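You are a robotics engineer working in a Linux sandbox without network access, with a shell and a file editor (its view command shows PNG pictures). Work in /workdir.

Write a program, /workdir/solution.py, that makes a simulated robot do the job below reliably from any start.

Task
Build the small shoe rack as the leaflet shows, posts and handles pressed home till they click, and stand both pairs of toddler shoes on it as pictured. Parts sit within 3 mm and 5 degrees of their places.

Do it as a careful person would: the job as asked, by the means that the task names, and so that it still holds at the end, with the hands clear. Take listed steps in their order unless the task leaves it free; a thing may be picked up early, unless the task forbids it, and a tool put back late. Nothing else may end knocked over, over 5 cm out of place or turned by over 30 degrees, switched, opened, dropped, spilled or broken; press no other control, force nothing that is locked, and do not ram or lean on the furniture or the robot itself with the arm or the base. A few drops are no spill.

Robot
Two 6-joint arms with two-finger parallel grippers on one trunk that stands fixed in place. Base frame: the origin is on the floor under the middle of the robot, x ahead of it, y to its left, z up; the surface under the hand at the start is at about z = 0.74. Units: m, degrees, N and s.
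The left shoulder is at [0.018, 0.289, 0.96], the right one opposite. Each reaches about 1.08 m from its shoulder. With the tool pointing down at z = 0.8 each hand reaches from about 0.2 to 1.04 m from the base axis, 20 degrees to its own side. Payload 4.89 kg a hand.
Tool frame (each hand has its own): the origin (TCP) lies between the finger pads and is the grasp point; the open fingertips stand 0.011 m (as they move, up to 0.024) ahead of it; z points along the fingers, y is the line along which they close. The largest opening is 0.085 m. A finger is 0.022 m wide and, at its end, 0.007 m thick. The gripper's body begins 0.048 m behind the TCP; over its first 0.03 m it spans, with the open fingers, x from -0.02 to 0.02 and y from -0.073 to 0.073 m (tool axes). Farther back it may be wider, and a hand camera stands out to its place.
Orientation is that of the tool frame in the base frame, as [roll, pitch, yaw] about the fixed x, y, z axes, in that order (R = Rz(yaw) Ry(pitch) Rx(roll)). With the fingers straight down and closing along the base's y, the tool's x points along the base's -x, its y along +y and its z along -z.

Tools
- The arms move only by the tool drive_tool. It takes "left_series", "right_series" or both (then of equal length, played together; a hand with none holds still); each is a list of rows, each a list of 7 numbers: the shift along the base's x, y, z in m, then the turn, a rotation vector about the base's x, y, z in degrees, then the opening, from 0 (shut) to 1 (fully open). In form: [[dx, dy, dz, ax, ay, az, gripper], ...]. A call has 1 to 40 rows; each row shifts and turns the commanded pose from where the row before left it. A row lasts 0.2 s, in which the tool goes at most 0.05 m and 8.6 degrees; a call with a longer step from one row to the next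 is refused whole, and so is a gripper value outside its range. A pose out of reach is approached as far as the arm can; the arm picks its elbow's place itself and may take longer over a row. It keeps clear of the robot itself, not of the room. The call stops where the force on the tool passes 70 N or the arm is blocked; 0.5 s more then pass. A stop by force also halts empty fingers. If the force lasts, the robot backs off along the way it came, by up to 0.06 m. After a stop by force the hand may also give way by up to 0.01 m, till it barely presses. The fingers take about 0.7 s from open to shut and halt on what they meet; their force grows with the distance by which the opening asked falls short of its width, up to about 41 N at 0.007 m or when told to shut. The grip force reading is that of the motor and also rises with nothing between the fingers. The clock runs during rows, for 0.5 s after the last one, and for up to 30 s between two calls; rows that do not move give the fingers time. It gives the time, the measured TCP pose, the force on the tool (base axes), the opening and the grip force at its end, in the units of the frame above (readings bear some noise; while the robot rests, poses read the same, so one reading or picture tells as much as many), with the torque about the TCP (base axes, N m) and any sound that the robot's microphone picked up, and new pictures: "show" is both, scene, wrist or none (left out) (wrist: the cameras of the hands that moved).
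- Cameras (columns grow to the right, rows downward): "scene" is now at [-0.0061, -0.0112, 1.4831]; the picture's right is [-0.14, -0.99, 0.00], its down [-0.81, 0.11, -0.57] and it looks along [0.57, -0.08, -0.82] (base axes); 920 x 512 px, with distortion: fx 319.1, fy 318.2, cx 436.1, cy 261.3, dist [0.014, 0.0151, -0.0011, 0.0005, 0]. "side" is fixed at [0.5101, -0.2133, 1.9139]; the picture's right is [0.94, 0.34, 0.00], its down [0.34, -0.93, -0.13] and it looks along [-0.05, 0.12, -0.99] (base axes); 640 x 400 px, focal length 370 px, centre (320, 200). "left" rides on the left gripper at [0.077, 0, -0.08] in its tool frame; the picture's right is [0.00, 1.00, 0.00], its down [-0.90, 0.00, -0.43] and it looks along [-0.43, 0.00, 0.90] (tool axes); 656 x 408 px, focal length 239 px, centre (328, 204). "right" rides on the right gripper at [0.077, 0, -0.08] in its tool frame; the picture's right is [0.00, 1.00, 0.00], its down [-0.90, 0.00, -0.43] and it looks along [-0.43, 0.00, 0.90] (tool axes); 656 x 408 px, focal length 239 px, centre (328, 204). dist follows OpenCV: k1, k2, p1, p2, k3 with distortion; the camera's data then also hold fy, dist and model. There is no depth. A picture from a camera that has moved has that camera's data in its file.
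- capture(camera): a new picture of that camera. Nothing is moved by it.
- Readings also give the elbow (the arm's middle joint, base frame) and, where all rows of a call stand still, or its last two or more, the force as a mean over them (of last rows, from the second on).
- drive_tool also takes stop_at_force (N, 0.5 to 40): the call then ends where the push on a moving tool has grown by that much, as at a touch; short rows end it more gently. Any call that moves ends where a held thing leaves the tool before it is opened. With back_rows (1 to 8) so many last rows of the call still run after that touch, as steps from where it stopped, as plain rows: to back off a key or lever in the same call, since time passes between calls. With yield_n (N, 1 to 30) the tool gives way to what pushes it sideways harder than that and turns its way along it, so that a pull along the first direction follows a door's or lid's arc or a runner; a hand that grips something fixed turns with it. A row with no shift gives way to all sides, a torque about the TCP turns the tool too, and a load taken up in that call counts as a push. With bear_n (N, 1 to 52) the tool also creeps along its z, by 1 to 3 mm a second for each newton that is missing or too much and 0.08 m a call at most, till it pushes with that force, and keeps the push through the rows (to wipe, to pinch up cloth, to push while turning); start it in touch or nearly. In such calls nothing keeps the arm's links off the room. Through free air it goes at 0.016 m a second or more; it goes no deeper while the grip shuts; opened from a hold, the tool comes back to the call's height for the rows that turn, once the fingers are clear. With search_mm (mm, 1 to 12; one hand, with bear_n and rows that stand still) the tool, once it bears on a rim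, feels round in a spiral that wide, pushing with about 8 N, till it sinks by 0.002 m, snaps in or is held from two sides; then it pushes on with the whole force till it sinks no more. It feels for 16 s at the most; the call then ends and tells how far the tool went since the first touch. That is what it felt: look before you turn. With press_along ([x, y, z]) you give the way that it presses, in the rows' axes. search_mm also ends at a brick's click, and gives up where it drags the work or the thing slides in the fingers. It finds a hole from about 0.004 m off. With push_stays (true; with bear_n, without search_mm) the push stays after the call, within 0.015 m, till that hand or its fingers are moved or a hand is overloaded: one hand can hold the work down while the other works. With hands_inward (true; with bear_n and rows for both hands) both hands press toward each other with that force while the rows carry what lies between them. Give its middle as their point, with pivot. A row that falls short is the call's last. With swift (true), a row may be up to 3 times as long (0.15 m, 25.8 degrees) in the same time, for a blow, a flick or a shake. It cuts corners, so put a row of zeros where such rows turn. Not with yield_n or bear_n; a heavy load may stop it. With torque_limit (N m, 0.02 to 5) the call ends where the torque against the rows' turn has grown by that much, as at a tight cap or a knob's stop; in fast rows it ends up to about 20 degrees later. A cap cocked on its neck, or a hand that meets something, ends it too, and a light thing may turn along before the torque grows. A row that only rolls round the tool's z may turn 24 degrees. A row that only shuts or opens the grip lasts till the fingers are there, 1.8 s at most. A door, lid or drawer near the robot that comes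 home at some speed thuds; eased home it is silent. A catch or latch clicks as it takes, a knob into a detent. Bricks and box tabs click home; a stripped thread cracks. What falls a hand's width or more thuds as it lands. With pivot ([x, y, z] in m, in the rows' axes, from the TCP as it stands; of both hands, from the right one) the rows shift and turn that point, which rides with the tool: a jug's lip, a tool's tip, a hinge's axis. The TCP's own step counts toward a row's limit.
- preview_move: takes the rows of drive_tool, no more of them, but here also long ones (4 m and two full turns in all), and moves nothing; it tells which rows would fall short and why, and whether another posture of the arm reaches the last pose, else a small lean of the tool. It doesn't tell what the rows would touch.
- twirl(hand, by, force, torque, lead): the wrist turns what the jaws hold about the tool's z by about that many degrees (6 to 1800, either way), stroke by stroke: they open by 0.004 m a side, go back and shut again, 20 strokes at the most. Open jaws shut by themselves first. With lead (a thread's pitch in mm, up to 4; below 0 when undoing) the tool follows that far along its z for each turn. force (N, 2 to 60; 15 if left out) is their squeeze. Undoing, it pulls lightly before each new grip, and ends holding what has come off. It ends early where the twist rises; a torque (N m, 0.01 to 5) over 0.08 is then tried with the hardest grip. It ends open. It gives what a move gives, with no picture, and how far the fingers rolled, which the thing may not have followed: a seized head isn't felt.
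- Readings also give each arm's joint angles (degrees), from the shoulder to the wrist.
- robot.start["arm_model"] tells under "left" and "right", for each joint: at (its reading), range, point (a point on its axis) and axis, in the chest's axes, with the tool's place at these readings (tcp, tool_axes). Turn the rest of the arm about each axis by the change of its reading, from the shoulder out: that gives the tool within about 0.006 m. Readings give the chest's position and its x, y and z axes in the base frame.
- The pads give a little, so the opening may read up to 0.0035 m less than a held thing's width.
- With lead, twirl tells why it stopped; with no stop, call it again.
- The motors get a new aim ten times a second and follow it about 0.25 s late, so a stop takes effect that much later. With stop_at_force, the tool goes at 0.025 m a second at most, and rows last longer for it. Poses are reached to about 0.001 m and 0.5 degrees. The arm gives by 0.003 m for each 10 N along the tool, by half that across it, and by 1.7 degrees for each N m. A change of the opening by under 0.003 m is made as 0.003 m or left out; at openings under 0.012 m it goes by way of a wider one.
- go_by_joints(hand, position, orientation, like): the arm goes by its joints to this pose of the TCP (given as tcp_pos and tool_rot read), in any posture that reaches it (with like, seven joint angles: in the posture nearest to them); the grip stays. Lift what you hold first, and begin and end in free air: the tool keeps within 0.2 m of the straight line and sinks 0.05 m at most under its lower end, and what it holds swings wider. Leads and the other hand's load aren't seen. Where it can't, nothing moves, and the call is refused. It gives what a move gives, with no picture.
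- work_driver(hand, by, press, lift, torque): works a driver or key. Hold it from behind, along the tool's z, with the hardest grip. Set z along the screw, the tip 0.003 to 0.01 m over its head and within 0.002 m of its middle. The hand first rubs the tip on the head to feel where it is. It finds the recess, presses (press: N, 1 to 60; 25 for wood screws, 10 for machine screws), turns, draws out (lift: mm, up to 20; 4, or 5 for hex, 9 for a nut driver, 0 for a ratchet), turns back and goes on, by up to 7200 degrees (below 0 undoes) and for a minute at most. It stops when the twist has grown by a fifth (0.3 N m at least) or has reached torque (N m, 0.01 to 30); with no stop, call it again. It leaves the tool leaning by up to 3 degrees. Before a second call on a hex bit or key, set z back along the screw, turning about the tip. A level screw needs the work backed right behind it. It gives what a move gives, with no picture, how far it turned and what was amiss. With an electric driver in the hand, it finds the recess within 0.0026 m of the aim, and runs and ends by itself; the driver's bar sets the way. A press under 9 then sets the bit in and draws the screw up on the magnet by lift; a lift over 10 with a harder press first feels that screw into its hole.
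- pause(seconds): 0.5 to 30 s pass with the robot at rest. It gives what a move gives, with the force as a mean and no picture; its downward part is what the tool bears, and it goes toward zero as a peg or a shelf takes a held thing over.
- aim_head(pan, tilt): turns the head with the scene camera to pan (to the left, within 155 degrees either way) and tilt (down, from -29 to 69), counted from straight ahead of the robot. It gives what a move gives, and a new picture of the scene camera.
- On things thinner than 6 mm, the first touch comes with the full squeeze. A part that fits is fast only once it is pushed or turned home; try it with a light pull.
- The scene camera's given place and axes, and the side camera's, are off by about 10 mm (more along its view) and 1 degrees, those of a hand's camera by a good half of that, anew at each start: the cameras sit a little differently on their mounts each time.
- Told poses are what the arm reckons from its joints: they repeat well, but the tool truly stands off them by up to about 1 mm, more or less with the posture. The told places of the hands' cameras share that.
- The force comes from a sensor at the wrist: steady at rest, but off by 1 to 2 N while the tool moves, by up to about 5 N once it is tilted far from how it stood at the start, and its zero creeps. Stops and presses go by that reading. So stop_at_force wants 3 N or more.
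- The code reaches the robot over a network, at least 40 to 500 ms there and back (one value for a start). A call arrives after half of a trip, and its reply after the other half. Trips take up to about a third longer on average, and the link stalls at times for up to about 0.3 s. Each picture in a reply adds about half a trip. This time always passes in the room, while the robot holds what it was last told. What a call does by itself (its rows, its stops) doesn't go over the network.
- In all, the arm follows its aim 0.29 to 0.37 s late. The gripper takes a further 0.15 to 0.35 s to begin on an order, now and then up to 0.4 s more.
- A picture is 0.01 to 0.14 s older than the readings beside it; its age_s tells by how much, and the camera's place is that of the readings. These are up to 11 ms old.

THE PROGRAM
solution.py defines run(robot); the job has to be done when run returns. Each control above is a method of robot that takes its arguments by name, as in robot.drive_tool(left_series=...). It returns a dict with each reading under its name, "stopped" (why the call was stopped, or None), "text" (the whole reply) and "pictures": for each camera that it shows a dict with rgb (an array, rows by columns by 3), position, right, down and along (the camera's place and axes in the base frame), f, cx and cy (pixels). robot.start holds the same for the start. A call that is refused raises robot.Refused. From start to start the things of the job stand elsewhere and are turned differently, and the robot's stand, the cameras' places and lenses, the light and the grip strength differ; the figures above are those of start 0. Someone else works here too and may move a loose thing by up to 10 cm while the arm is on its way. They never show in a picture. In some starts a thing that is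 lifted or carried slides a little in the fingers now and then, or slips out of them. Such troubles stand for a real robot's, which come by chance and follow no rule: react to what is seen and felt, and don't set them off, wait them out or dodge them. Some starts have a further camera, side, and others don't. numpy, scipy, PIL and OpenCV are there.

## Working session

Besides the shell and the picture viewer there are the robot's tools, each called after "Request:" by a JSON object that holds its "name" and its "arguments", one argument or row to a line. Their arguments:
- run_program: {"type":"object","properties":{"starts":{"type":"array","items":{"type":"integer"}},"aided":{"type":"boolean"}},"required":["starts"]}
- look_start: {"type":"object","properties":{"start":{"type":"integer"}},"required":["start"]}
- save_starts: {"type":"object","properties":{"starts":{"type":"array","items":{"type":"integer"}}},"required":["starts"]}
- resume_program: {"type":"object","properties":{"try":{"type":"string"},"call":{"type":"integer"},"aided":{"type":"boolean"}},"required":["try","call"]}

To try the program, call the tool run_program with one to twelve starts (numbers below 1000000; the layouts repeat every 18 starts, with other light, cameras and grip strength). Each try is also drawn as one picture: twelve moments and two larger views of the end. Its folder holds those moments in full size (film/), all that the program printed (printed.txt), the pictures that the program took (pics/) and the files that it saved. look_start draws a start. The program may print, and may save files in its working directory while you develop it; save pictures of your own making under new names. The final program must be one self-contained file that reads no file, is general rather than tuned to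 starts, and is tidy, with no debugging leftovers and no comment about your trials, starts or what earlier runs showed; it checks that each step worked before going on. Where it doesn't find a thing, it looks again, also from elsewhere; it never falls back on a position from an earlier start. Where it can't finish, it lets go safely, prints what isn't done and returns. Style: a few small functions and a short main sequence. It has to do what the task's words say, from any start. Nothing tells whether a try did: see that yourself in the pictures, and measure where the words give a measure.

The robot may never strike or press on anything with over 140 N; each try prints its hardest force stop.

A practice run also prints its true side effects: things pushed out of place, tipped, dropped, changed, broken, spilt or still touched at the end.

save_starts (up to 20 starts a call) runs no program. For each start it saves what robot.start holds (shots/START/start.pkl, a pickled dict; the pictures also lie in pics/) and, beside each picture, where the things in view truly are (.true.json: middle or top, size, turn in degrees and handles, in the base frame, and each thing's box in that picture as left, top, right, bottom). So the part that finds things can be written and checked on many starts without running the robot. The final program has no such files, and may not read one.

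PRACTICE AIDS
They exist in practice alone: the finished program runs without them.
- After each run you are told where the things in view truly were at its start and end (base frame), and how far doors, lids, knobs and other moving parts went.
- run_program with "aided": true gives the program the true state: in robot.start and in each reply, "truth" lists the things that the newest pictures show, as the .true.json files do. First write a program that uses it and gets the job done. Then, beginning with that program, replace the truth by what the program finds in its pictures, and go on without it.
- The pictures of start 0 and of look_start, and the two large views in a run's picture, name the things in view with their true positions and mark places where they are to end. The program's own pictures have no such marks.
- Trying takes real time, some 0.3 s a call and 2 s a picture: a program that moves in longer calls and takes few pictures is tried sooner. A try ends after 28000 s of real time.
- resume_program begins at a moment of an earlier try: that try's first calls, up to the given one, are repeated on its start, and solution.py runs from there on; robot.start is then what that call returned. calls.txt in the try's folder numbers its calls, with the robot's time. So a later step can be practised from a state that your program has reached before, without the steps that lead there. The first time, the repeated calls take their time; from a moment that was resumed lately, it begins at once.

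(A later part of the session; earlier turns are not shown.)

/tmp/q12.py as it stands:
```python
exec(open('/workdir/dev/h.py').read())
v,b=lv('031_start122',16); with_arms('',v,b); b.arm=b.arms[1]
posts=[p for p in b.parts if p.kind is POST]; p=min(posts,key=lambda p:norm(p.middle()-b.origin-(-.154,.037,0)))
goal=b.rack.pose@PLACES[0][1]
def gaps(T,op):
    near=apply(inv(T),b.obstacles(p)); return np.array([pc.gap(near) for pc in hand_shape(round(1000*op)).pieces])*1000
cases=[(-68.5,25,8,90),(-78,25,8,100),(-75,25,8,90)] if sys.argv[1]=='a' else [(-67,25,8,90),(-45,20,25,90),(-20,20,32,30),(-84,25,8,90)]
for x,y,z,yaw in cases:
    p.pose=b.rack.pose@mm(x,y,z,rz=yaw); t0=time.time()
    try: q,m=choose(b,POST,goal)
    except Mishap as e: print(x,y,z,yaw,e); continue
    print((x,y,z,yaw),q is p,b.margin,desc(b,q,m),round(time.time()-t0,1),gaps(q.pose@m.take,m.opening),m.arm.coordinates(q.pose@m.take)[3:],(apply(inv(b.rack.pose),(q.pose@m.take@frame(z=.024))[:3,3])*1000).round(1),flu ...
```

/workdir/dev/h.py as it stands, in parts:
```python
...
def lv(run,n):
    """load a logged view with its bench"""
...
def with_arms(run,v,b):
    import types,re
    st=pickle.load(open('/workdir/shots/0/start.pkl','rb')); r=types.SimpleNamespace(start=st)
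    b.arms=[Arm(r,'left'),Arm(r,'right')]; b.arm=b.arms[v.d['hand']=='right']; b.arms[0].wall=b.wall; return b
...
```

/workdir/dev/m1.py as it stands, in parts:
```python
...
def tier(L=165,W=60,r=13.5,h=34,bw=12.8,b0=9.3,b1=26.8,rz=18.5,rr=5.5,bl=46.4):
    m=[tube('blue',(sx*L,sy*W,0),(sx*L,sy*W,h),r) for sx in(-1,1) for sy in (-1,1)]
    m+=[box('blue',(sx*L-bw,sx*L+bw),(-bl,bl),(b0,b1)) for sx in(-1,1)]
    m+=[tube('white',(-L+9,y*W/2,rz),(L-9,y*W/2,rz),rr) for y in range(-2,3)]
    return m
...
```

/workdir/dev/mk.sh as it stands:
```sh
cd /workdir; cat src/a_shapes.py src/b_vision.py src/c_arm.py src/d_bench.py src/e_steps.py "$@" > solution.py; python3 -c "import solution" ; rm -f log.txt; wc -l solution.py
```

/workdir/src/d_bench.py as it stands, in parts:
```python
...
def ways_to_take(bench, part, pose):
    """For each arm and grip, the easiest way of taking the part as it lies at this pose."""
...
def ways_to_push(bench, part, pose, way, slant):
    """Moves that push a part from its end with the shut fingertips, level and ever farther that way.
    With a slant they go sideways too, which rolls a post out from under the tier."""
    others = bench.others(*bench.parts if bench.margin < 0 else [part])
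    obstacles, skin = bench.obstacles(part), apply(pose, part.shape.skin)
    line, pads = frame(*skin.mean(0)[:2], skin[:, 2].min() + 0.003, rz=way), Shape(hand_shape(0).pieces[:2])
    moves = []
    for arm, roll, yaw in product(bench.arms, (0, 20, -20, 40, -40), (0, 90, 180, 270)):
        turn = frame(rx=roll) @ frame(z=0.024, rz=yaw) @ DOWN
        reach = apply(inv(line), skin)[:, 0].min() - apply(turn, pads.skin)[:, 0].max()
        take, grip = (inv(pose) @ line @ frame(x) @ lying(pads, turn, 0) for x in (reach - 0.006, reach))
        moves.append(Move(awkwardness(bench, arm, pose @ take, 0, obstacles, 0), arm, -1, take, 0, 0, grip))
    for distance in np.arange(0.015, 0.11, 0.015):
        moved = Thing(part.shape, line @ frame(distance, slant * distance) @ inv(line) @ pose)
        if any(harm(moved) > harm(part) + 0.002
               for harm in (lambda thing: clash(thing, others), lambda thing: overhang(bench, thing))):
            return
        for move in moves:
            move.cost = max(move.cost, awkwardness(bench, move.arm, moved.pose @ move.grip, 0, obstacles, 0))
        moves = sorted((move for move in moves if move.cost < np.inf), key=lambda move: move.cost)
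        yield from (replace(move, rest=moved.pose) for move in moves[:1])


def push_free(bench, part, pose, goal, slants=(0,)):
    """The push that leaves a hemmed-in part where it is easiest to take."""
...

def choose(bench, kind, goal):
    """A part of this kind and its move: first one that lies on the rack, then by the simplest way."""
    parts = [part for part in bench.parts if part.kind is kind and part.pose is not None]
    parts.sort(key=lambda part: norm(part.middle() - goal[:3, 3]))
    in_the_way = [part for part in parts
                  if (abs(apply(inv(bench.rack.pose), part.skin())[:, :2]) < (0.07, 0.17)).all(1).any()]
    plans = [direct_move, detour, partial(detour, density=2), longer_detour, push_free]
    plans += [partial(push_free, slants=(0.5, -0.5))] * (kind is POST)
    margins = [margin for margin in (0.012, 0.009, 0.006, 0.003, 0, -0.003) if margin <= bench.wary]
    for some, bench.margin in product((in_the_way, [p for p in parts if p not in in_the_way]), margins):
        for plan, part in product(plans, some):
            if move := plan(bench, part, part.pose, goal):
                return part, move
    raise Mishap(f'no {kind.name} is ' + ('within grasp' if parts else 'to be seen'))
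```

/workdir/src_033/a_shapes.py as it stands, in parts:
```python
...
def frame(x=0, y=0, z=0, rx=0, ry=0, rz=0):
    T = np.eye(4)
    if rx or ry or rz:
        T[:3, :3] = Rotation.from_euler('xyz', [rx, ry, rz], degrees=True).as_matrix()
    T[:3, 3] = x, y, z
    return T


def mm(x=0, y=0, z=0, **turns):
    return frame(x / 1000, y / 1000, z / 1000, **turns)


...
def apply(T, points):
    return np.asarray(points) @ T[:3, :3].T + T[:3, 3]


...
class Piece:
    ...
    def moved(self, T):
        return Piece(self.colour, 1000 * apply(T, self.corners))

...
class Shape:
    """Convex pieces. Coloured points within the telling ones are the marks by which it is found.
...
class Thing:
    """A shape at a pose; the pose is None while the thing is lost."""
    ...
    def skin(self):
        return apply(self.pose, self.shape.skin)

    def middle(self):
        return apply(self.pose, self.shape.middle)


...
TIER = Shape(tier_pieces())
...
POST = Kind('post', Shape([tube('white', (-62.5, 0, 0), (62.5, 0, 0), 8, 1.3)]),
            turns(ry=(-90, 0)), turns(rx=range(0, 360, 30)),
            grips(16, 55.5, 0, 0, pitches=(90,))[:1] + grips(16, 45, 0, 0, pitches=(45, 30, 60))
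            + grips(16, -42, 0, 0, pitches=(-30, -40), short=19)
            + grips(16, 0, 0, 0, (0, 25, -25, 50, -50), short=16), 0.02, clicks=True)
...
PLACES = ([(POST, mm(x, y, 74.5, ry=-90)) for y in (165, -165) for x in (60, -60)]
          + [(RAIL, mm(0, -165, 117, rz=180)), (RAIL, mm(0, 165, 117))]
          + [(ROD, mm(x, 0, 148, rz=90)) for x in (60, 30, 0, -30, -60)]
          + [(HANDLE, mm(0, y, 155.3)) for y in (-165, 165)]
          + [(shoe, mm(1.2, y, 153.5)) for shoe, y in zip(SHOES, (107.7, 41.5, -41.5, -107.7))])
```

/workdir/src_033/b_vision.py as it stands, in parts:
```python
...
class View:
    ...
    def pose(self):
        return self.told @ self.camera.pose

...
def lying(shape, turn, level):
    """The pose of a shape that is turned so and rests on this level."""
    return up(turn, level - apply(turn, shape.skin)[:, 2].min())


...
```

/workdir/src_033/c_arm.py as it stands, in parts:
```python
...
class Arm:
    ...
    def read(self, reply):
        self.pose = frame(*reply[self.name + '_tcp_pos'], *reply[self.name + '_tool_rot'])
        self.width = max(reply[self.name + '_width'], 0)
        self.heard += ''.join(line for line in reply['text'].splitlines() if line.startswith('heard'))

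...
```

```bash
cd /workdir && cat dev/h.py | head -40; grep -n "def tick_off" -A16 src/*.py; python - <<'E'
import re
p='/workdir/src/d_bench.py'; s=open(p).read()
s=s.replace("take, grip = (inv(pose) @ line @ frame(x) @ lying(pads, turn, 0) for x in (reach - 0.006, reach))",
"take, grip = (inv(pose) @ line @ frame(x, 0.012 * slant) @ lying(pads, turn, 0)\n                      for x in (reach - 0.006, reach))")
open(p,'w').write(s)
E
nproc; (OMP_NUM_THREADS=1 timeout 100 python /tmp/q12.py a > /tmp/qa.txt 2>&1 &) ; OMP_NUM_THREADS=1 timeout 100 python /tmp/q12.py b > /tmp/qb.txt 2>&1; sleep 1; cat /tmp/qa.txt /tmp/qb.txt
```

```text
import sys,pickle,time,glob,os
for f in sorted(glob.glob('/workdir/src/[a-z]_*.py')): exec(compile(open(f).read(),f,'exec'))
np.set_printoptions(precision=2,suppress=True,linewidth=200)
STARTS=(0,4,5,6,7,9,11,12,13,14,15,17)
def loadv(f,cams):
    d=pickle.load(open(f,'rb')); h=d['hand']; st=d['state']
    v=View(d['pic'],cams[h],Thing(hand_shape(round(1000*st[h+'_width'])),frame(*st[h+'_tcp_pos'],*st[h+'_tool_rot'])))
    v.truth=d['truth']; return v
def draw(view,things,sc=1.5,hand=False):
    im=cv2.resize(np.clip(view.rgb*(2.5 if hand else 1),0,255).astype(np.uint8),None,fx=sc,fy=sc,interpolation=cv2.INTER_CUBIC)
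    for t in things:
        P,miss,_=view.edges(t,[o for o in things if o is not t],2.5)
        for a,m in zip((view.project(P)[0]+.5)*sc-.5,miss): cv2.circle(im,tuple(np.round(a*16).astype(int).tolist()),14,(0,255,0) if abs(m)<1.5 else (255,0,0),-1,cv2.LINE_AA,4)
    if hand:
        for p in view.hand.shape.pieces:
            q=view.project(apply(view.hand.pose,p.corners))[0]
            cv2.polylines(im,[cv2.convexHull(np.clip(q*sc,-5000,5000).astype(np.int32))],True,(255,255,0),1)
    return im
def save(name,ims,cols=2):
    ims=[i[::-1,::-1] for i in ims]
    h=max(i.shape[0] for i in ims); w=max(i.shape[1] for i in ims)
    W=np.zeros((h*((len(ims)+cols-1)//cols),w*cols,3),np.uint8)
    for n,i in enumerate(ims): W[n//cols*h:n//cols*h+i.shape[0],n%cols*w:n%cols*w+i.shape[1]]=i
    cv2.imwrite(name,W[...,::-1])
cal=pickle.load(open('/workdir/v/cal.pkl','rb'))
def cams_of(s):
    c={}
    for k,(p,g) in cal[s][0].items(): c[k]=Camera(); c[k].pose=p; c[k].grey=g
    return c

KINDS={k.name:k for k in [POST,RAIL,ROD,HANDLE,*SHOES]}
def lv(run,n):
    """load a logged view with its bench"""
    import types
    d=pickle.load(open(f'/workdir/runs/{run}/v{n:03}.pkl','rb'))
    cam=Camera(); cam.pose,cam.grey=d['cam']
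    v=View({**d['pic'],'rgb':cv2.imdecode(d['pic']['rgb'],1)},cam,Thing(hand_shape(round(1000*d['width'])),d['pose'])); v.truth=d['truth']; v.d=d
    b=Bench.__new__(Bench); b.origin,b.wall=d['origin'],d['wall']; b.area=d.get('area') or (d['origin'] is not None and (d['origin'][:2]+(-.26,-.43),d['origin'][:2]+(.075,.43)))
    b.rack=Thing(Shape(TIER.pieces+[p.moved(pl) for k,pl in d['built'] for p in KINDS[k].shape.pieces]),d['rack'])
    b.parts=[Thing(KINDS[k].shape,p,KINDS[k]) for k,p in d['parts']]
src/d_bench.py:43:    def tick_off(self, part, step):
src/d_bench.py-44-        self.parts.remove(part)
src/d_bench.py-45-        self.todo.remove(step)
src/d_bench.py-46-        self.failed, self.wary = [], 0
src/d_bench.py-47-        if part.kind.shoe:
src/d_bench.py-48-            self.shoes[step] = part
src/d_bench.py-49-        else:
src/d_bench.py-50-            self.rack.shape = Shape(self.rack.shape.pieces + [p.moved(PLACES[step][1]) for p in part.shape.pieces])
src/d_bench.py-51-
src/d_bench.py-52-    def berth(self, side):
src/d_bench.py-53-        """Where the hand on this side waits while the other one works."""
src/d_bench.py-54-        return frame(0.3, min(0.42, self.wall - 0.25) if side > 0 else -0.55, 1.25) @ DOWN
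src/d_bench.py-55-
src/d_bench.py-56-
src/d_bench.py-57-def room(bench, arm, T, pieces, obstacles):
src/d_bench.py-58-    """The least gap between pieces that ride on the tool, or the wrist, and the things around."""
src/d_bench.py-59-    near = apply(inv(T), obstacles)
2
(-68.5, 25, 8, 90) True 0 ('right', -1, 2.9, 'l20y180', 'l20y180', 'PUSH', (array([-98., -36.,   8.]), 90, False)) 15.3 [ 1.22  1.22 10.68 10.68 26.55 39.08 46.87 83.7 ] [  0.14 -20.     0.   180.4 ] [-74.6 106.5   6.7]
(-78, 25, 8, 100) True 0 ('left', -1, 1.0, 'l0y10', 'l0y10', 'PUSH', (array([-92., -24.,   8.]), 100, False)) 26.5 [ 2.81  0.76  4.12  2.9  36.47 59.47 76.47 24.96] [ 0.  -0.   0.  10.4] [-98.1 104.2   2.9]
(-75, 25, 8, 90) True 0 ('left', -1, 0.0, 'l0y0', 'l0y0', 'PUSH', (array([-97., -21.,   8.]), 90, False)) 19.5 [ 4.74  4.74 17.11 17.11 37.64 59.47 76.47 37.71] [ 0.  -0.   0.   0.4] [-81.1 106.5   3. ]
(-67, 25, 8, 90) False 0 ('left', 0, 0.3, 'l0y2', 'l0y0', 20, None) 17.5 [ 9.96  9.96 16.03 16.03 48.   71.   88.   78.  ] [-0.    0.    0.    1.88] [-154.4  -36.3   94. ]
(-45, 20, 25, 90) False 0 ('left', 0, 0.3, 'l0y2', 'l0y0', 20, None) 22.6 [ 9.96  9.96 16.03 16.03 48.   71.   88.   78.  ] [-0.    0.    0.    1.88] [-154.4  -36.3   94. ]
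(-20, 20, 32, 30) True 0 ('right', 17, -1.4, 'l0y30', 'l0y90', 20, (array([-106.,   10.,    8.]), 90, 0)) 36.7 [  1.68   1.71  39.68  39.68  69.    87.72 104.72  81.48] [ 0.    0.01 -0.   30.4 ] [23.3 45.  24. ]
(-84, 25, 8, 90) False 0 ('left', 0, 0.3, 'l0y2', 'l0y0', 20, None) 5.2 [ 9.96  9.96 16.03 16.03 48.   71.   88.   78.  ] [-0.    0.    0.    1.88] [-154.4  -36.3   94. ]
```

```bash
cd /workdir && cat > /tmp/q13.py <<'E'
exec(open('/workdir/dev/h.py').read())
v,b=lv('031_start122',16); with_arms('',v,b); b.arm=b.arms[1]
guard=catches_rack
b.parts=[]; b.shoes={}
pieces=list(TIER.pieces); b.margin=0; b.failed=[]
for step,(kind,place) in enumerate(PLACES):
    b.rack.shape=Shape(pieces)
    for off in ([frame(), mm(z=3)] if not kind.shoe else [frame(), mm(3,4,0,rz=6), mm(z=-2)]):
        part=Thing(kind.shape,b.rack.pose@off@place,kind); b.parts=[part]
        out=[]
        for g in (lambda *a: False, guard):
            catches_rack=g; t0=time.time()
            m=ways_to_take(b,part,part.pose)
            out.append((len(m),round(min((x.cost for x in m),default=np.inf),2),round(time.time()-t0,2)))
        print(step,kind.name,out,flush=True)
    if not kind.shoe: pieces=pieces+[p.moved(place) for p in kind.shape.pieces]
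    else: b.shoes[step]=Thing(kind.shape,b.rack.pose@place,kind)
E
OMP_NUM_THREADS=1 timeout 100 python /tmp/q13.py
```

```text
0 post [(13, np.float64(0.3), 0.92), (13, np.float64(0.3), 0.88)]
0 post [(13, np.float64(0.3), 0.78), (13, np.float64(0.3), 0.86)]
1 post [(13, np.float64(0.0), 0.95), (13, np.float64(0.0), 1.06)]
1 post [(13, np.float64(0.0), 0.93), (13, np.float64(0.0), 1.06)]
2 post [(12, np.float64(0.0), 0.9), (12, np.float64(0.0), 0.94)]
2 post [(12, np.float64(0.0), 0.84), (12, np.float64(0.0), 0.88)]
3 post [(12, np.float64(0.0), 0.98), (12, np.float64(0.0), 1.2)]
3 post [(12, np.float64(0.0), 1.06), (12, np.float64(0.0), 1.07)]
4 end rail [(22, np.float64(0.0), 0.31), (22, np.float64(0.0), 0.22)]
4 end rail [(22, np.float64(0.0), 0.18), (22, np.float64(0.0), 0.21)]
5 end rail [(22, np.float64(0.09), 0.19), (22, np.float64(0.09), 0.24)]
5 end rail [(22, np.float64(0.11), 0.19), (22, np.float64(0.11), 0.22)]
6 rod [(36, np.float64(0.5), 7.73), (36, np.float64(0.5), 6.92)]
6 rod [(36, np.float64(0.5), 6.44), (36, np.float64(0.5), 7.03)]
7 rod [(36, np.float64(1.04), 9.72), (36, np.float64(1.04), 11.06)]
7 rod [(36, np.float64(0.9), 10.08), (36, np.float64(0.9), 10.17)]
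```

```bash
cd /workdir && sed -i 's/^    for off in (\(.*\)):$/    for off in ([] if step<10 else [frame()] if not kind.shoe else [frame(), mm(3,4,-1,rz=6)]):/' /tmp/q13.py && sh dev/mk.sh && (OMP_NUM_THREADS=1 timeout 150 python dev/mock.py 13 > /tmp/mock13.txt 2>&1 &) ; OMP_NUM_THREADS=1 timeout 110 python /tmp/q13.py; awk 'length>115' solution.py | head; diff solution.py /tmp/clean_033.py | wc -l
```

```text
1441 solution.py
10 rod [(36, np.float64(1.04), 13.42), (36, np.float64(1.04), 13.83)]
11 handle [(36, np.float64(0.0), 0.85), (36, np.float64(0.0), 0.88)]
12 handle [(36, np.float64(0.3), 0.82), (36, np.float64(0.3), 0.89)]
13 left pink shoe [(15, np.float64(0.0), 1.79), (15, np.float64(0.0), 1.66)]
13 left pink shoe [(15, np.float64(0.04), 1.66), (15, np.float64(0.04), 1.75)]
14 right pink shoe [(15, np.float64(0.5), 1.96), (15, np.float64(0.5), 2.02)]
14 right pink shoe [(15, np.float64(0.54), 2.08), (15, np.float64(0.54), 2.15)]
15 left teal shoe [(15, np.float64(0.0), 1.97), (15, np.float64(0.0), 2.08)]
15 left teal shoe [(15, np.float64(0.26), 2.25), (15, np.float64(0.26), 2.35)]
16 right teal shoe [(14, np.float64(1.14), 2.72), (14, np.float64(1.14), 2.92)]
16 right teal shoe [(14, np.float64(0.87), 2.84), (14, np.float64(0.87), 3.11)]
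        tried = [peak for yaw in np.linspace(0, 360, steps, endpoint=False) for peak in peaks(frame(rz=yaw) @ rest)]
        return [self.off_wall(twist(c[:3], c[3:6]) @ frame(rz=c[6]) @ DOWN) for c in np.linspace(a, b, int(count) + 2)]
    path = [b for a, b in zip([arm.pose, *path], [*path, allowed(bench, goal)]) if not np.allclose(a, b, atol=1e-4)]
            aim = frame(*bench.origin, rz=yaw * arm.side) @ frame(ry=-lean - 11.5) @ frame(z=distance + 0.03, ry=11.5)
40
```

```bash
cd /workdir && python - <<'E'
p='/workdir/src/d_bench.py'; s=open(p).read()
old=s[s.index("def choose(bench, kind, goal):"):s.index("    margins = [margin for margin in")]
new='''def in_footprint(bench, part):
    """Whether a loose part lies on the rack or reaches under it."""
    return (abs(apply(inv(bench.rack.pose), part.skin())[:, :2]) < (0.07, 0.17)).all(1).any()


def roll_out(bench, part, pose, goal):
    """A slanting push that brings a post out from under the tier."""
    stuck = part.kind is POST and in_footprint(bench, part)
    return push_free(bench, part, pose, goal, slants=(0.5, -0.5)) if stuck else None


def choose(bench, kind, goal):
    """A part of this kind and its move: first one that lies on the rack, then by the simplest way."""
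    parts = [part for part in bench.parts if part.kind is kind and part.pose is not None]
    parts.sort(key=lambda part: norm(part.middle() - goal[:3, 3]))
    in_the_way = [part for part in parts if in_footprint(bench, part)]
    plans = direct_move, detour, partial(detour, density=2), longer_detour, push_free, roll_out
'''
s=s.replace(old,new)
s=s.replace('''level and ever farther that way.
    With a slant they go sideways too, which rolls a post out from under the tier."""''','''level and ever farther that way;
    with a slant they go sideways too."""''')
open(p,'w').write(s)
E
sed -i "s/^cases=.*/cases=[(-68.5,25,8,90),(-150,37,8,90)]/" /tmp/q12.py; OMP_NUM_THREADS=1 timeout 60 python /tmp/q12.py a; cat /tmp/mock13.txt | tail -8
```

```text
(-68.5, 25, 8, 90) True 0 ('right', -1, 2.9, 'l20y180', 'l20y180', 'PUSH', (array([-98., -36.,   8.]), 90, False)) 15.1 [ 1.22  1.22 10.68 10.68 26.55 39.08 46.87 83.7 ] [  0.14 -20.     0.   180.4 ] [-74.6 106.5   6.7]
(-150, 37, 8, 90) False 0 ('left', 0, 0.3, 'l0y2', 'l0y0', 20, None) 5.3 [ 9.96  9.96 16.03 16.03 48.   71.   88.   78.  ] [-0.    0.    0.    1.88] [-154.4  -36.3   94. ]
```

```bash
cd /workdir && for i in $(seq 1 45); do pgrep -f dev/mock.py >/dev/null || break; sleep 1; done; tail -25 /tmp/mock13.txt; sh dev/mk.sh; python -m py_compile solution.py && python -c "import solution" && echo ok; python -m pyflakes solution.py 2>/dev/null | head; diff solution.py /tmp/clean_033.py; cp solution.py /tmp/clean_034.py; rm -rf src_034; cp -r src src_034
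```

```text
[]
placed 17 of 17; sim 475 real 126
    get_to_know/learn_cameras/look_around/travel (0.097, [-0.07, 0.47, 1.36], [0.34, 0.17, 1.17, 0.0, -0.0, 0.0, 0.0])
    get_to_know/learn_cameras/use/park (0.101, [-0.06, 0.46, 1.37], [0.35, 0.2, 1.2, 7.97, -0.7, 0.0, 24.29])
    do_job/pick_up/approach/look_at/travel (0.104, [-0.07, 0.46, 1.36], [0.35, 0.19, 1.02, -0.0, -0.0, 0.0, -17.88])
    do_job/put_in/travel (0.108, [-0.06, 0.46, 1.37], [0.37, 0.18, 1.03, -3.26, -1.33, 0.0, -17.87])
    do_job/pick_up/approach/travel (0.117, [-0.07, 0.45, 1.36], [0.34, 0.27, 0.93, 11.53, -2.42, 0.0, -4.75])
wrist [0.068, 0.069, 0.069, 0.069, 0.07, 0.07, 0.081, 0.081, 0.081, 0.12]
1450 solution.py
ok
1026,1031d1025
< def catches_rack(bench, T, opening):
<     """Whether the fingers would close on a piece of the rack as well."""
<     points = apply(inv(T) @ bench.rack.pose, bench.rack.shape.skin)
<     return (abs(points) < (0.01, opening / 2, 0.021)).all(1).any()
< 
< 
1045,1046d1038
<                 if catches_rack(bench, back(T, short), opening):
<                     continue
1121,1123c1113,1114
< def ways_to_push(bench, part, pose, way, slant):
<     """Moves that push a part from its end with the shut fingertips, level and ever farther that way;
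<     with a slant they go sideways too."""
---
> def ways_to_push(bench, part, pose, way):
>     """Moves that push a part from its end with the shut fingertips, level and ever farther that way."""
1131,1132c1122
<         take, grip = (inv(pose) @ line @ frame(x, 0.012 * slant) @ lying(pads, turn, 0)
<                       for x in (reach - 0.006, reach))
---
>         take, grip = (inv(pose) @ line @ frame(x) @ lying(pads, turn, 0) for x in (reach - 0.006, reach))
1135c1125
<         moved = Thing(part.shape, line @ frame(distance, slant * distance) @ inv(line) @ pose)
---
>         moved = Thing(part.shape, line @ frame(distance) @ inv(line) @ pose)
1145c1135
< def push_free(bench, part, pose, goal, slants=(0,)):
---
> def push_free(bench, part, pose, goal):
1150,1151c1140
<     moves = [move for turn, slant in product((0, 180), slants)
<              for move in ways_to_push(bench, part, pose, heading(pose) + turn, slant)]
---
>     moves = [move for turn in (0, 180) for move in ways_to_push(bench, part, pose, heading(pose) + turn)]
1156,1166d1144
< def in_footprint(bench, part):
<     """Whether a loose part lies on the rack or reaches under it."""
<     return (abs(apply(inv(bench.rack.pose), part.skin())[:, :2]) < (0.07, 0.17)).all(1).any()
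< 
< 
< def roll_out(bench, part, pose, goal):
<     """A slanting push that brings a post out from under the tier."""
<     stuck = part.kind is POST and in_footprint(bench, part)
<     return push_free(bench, part, pose, goal, slants=(0.5, -0.5)) if stuck else None
< 
< 
1171,1172c1149,1151
<     in_the_way = [part for part in parts if in_footprint(bench, part)]
<     plans = direct_move, detour, partial(detour, density=2), longer_detour, push_free, roll_out
---
>     in_the_way = [part for part in parts
>                   if (abs(apply(inv(bench.rack.pose), part.skin())[:, :2]) < (0.07, 0.17)).all(1).any()]
>     plans = direct_move, detour, partial(detour, density=2), longer_detour, push_free
```

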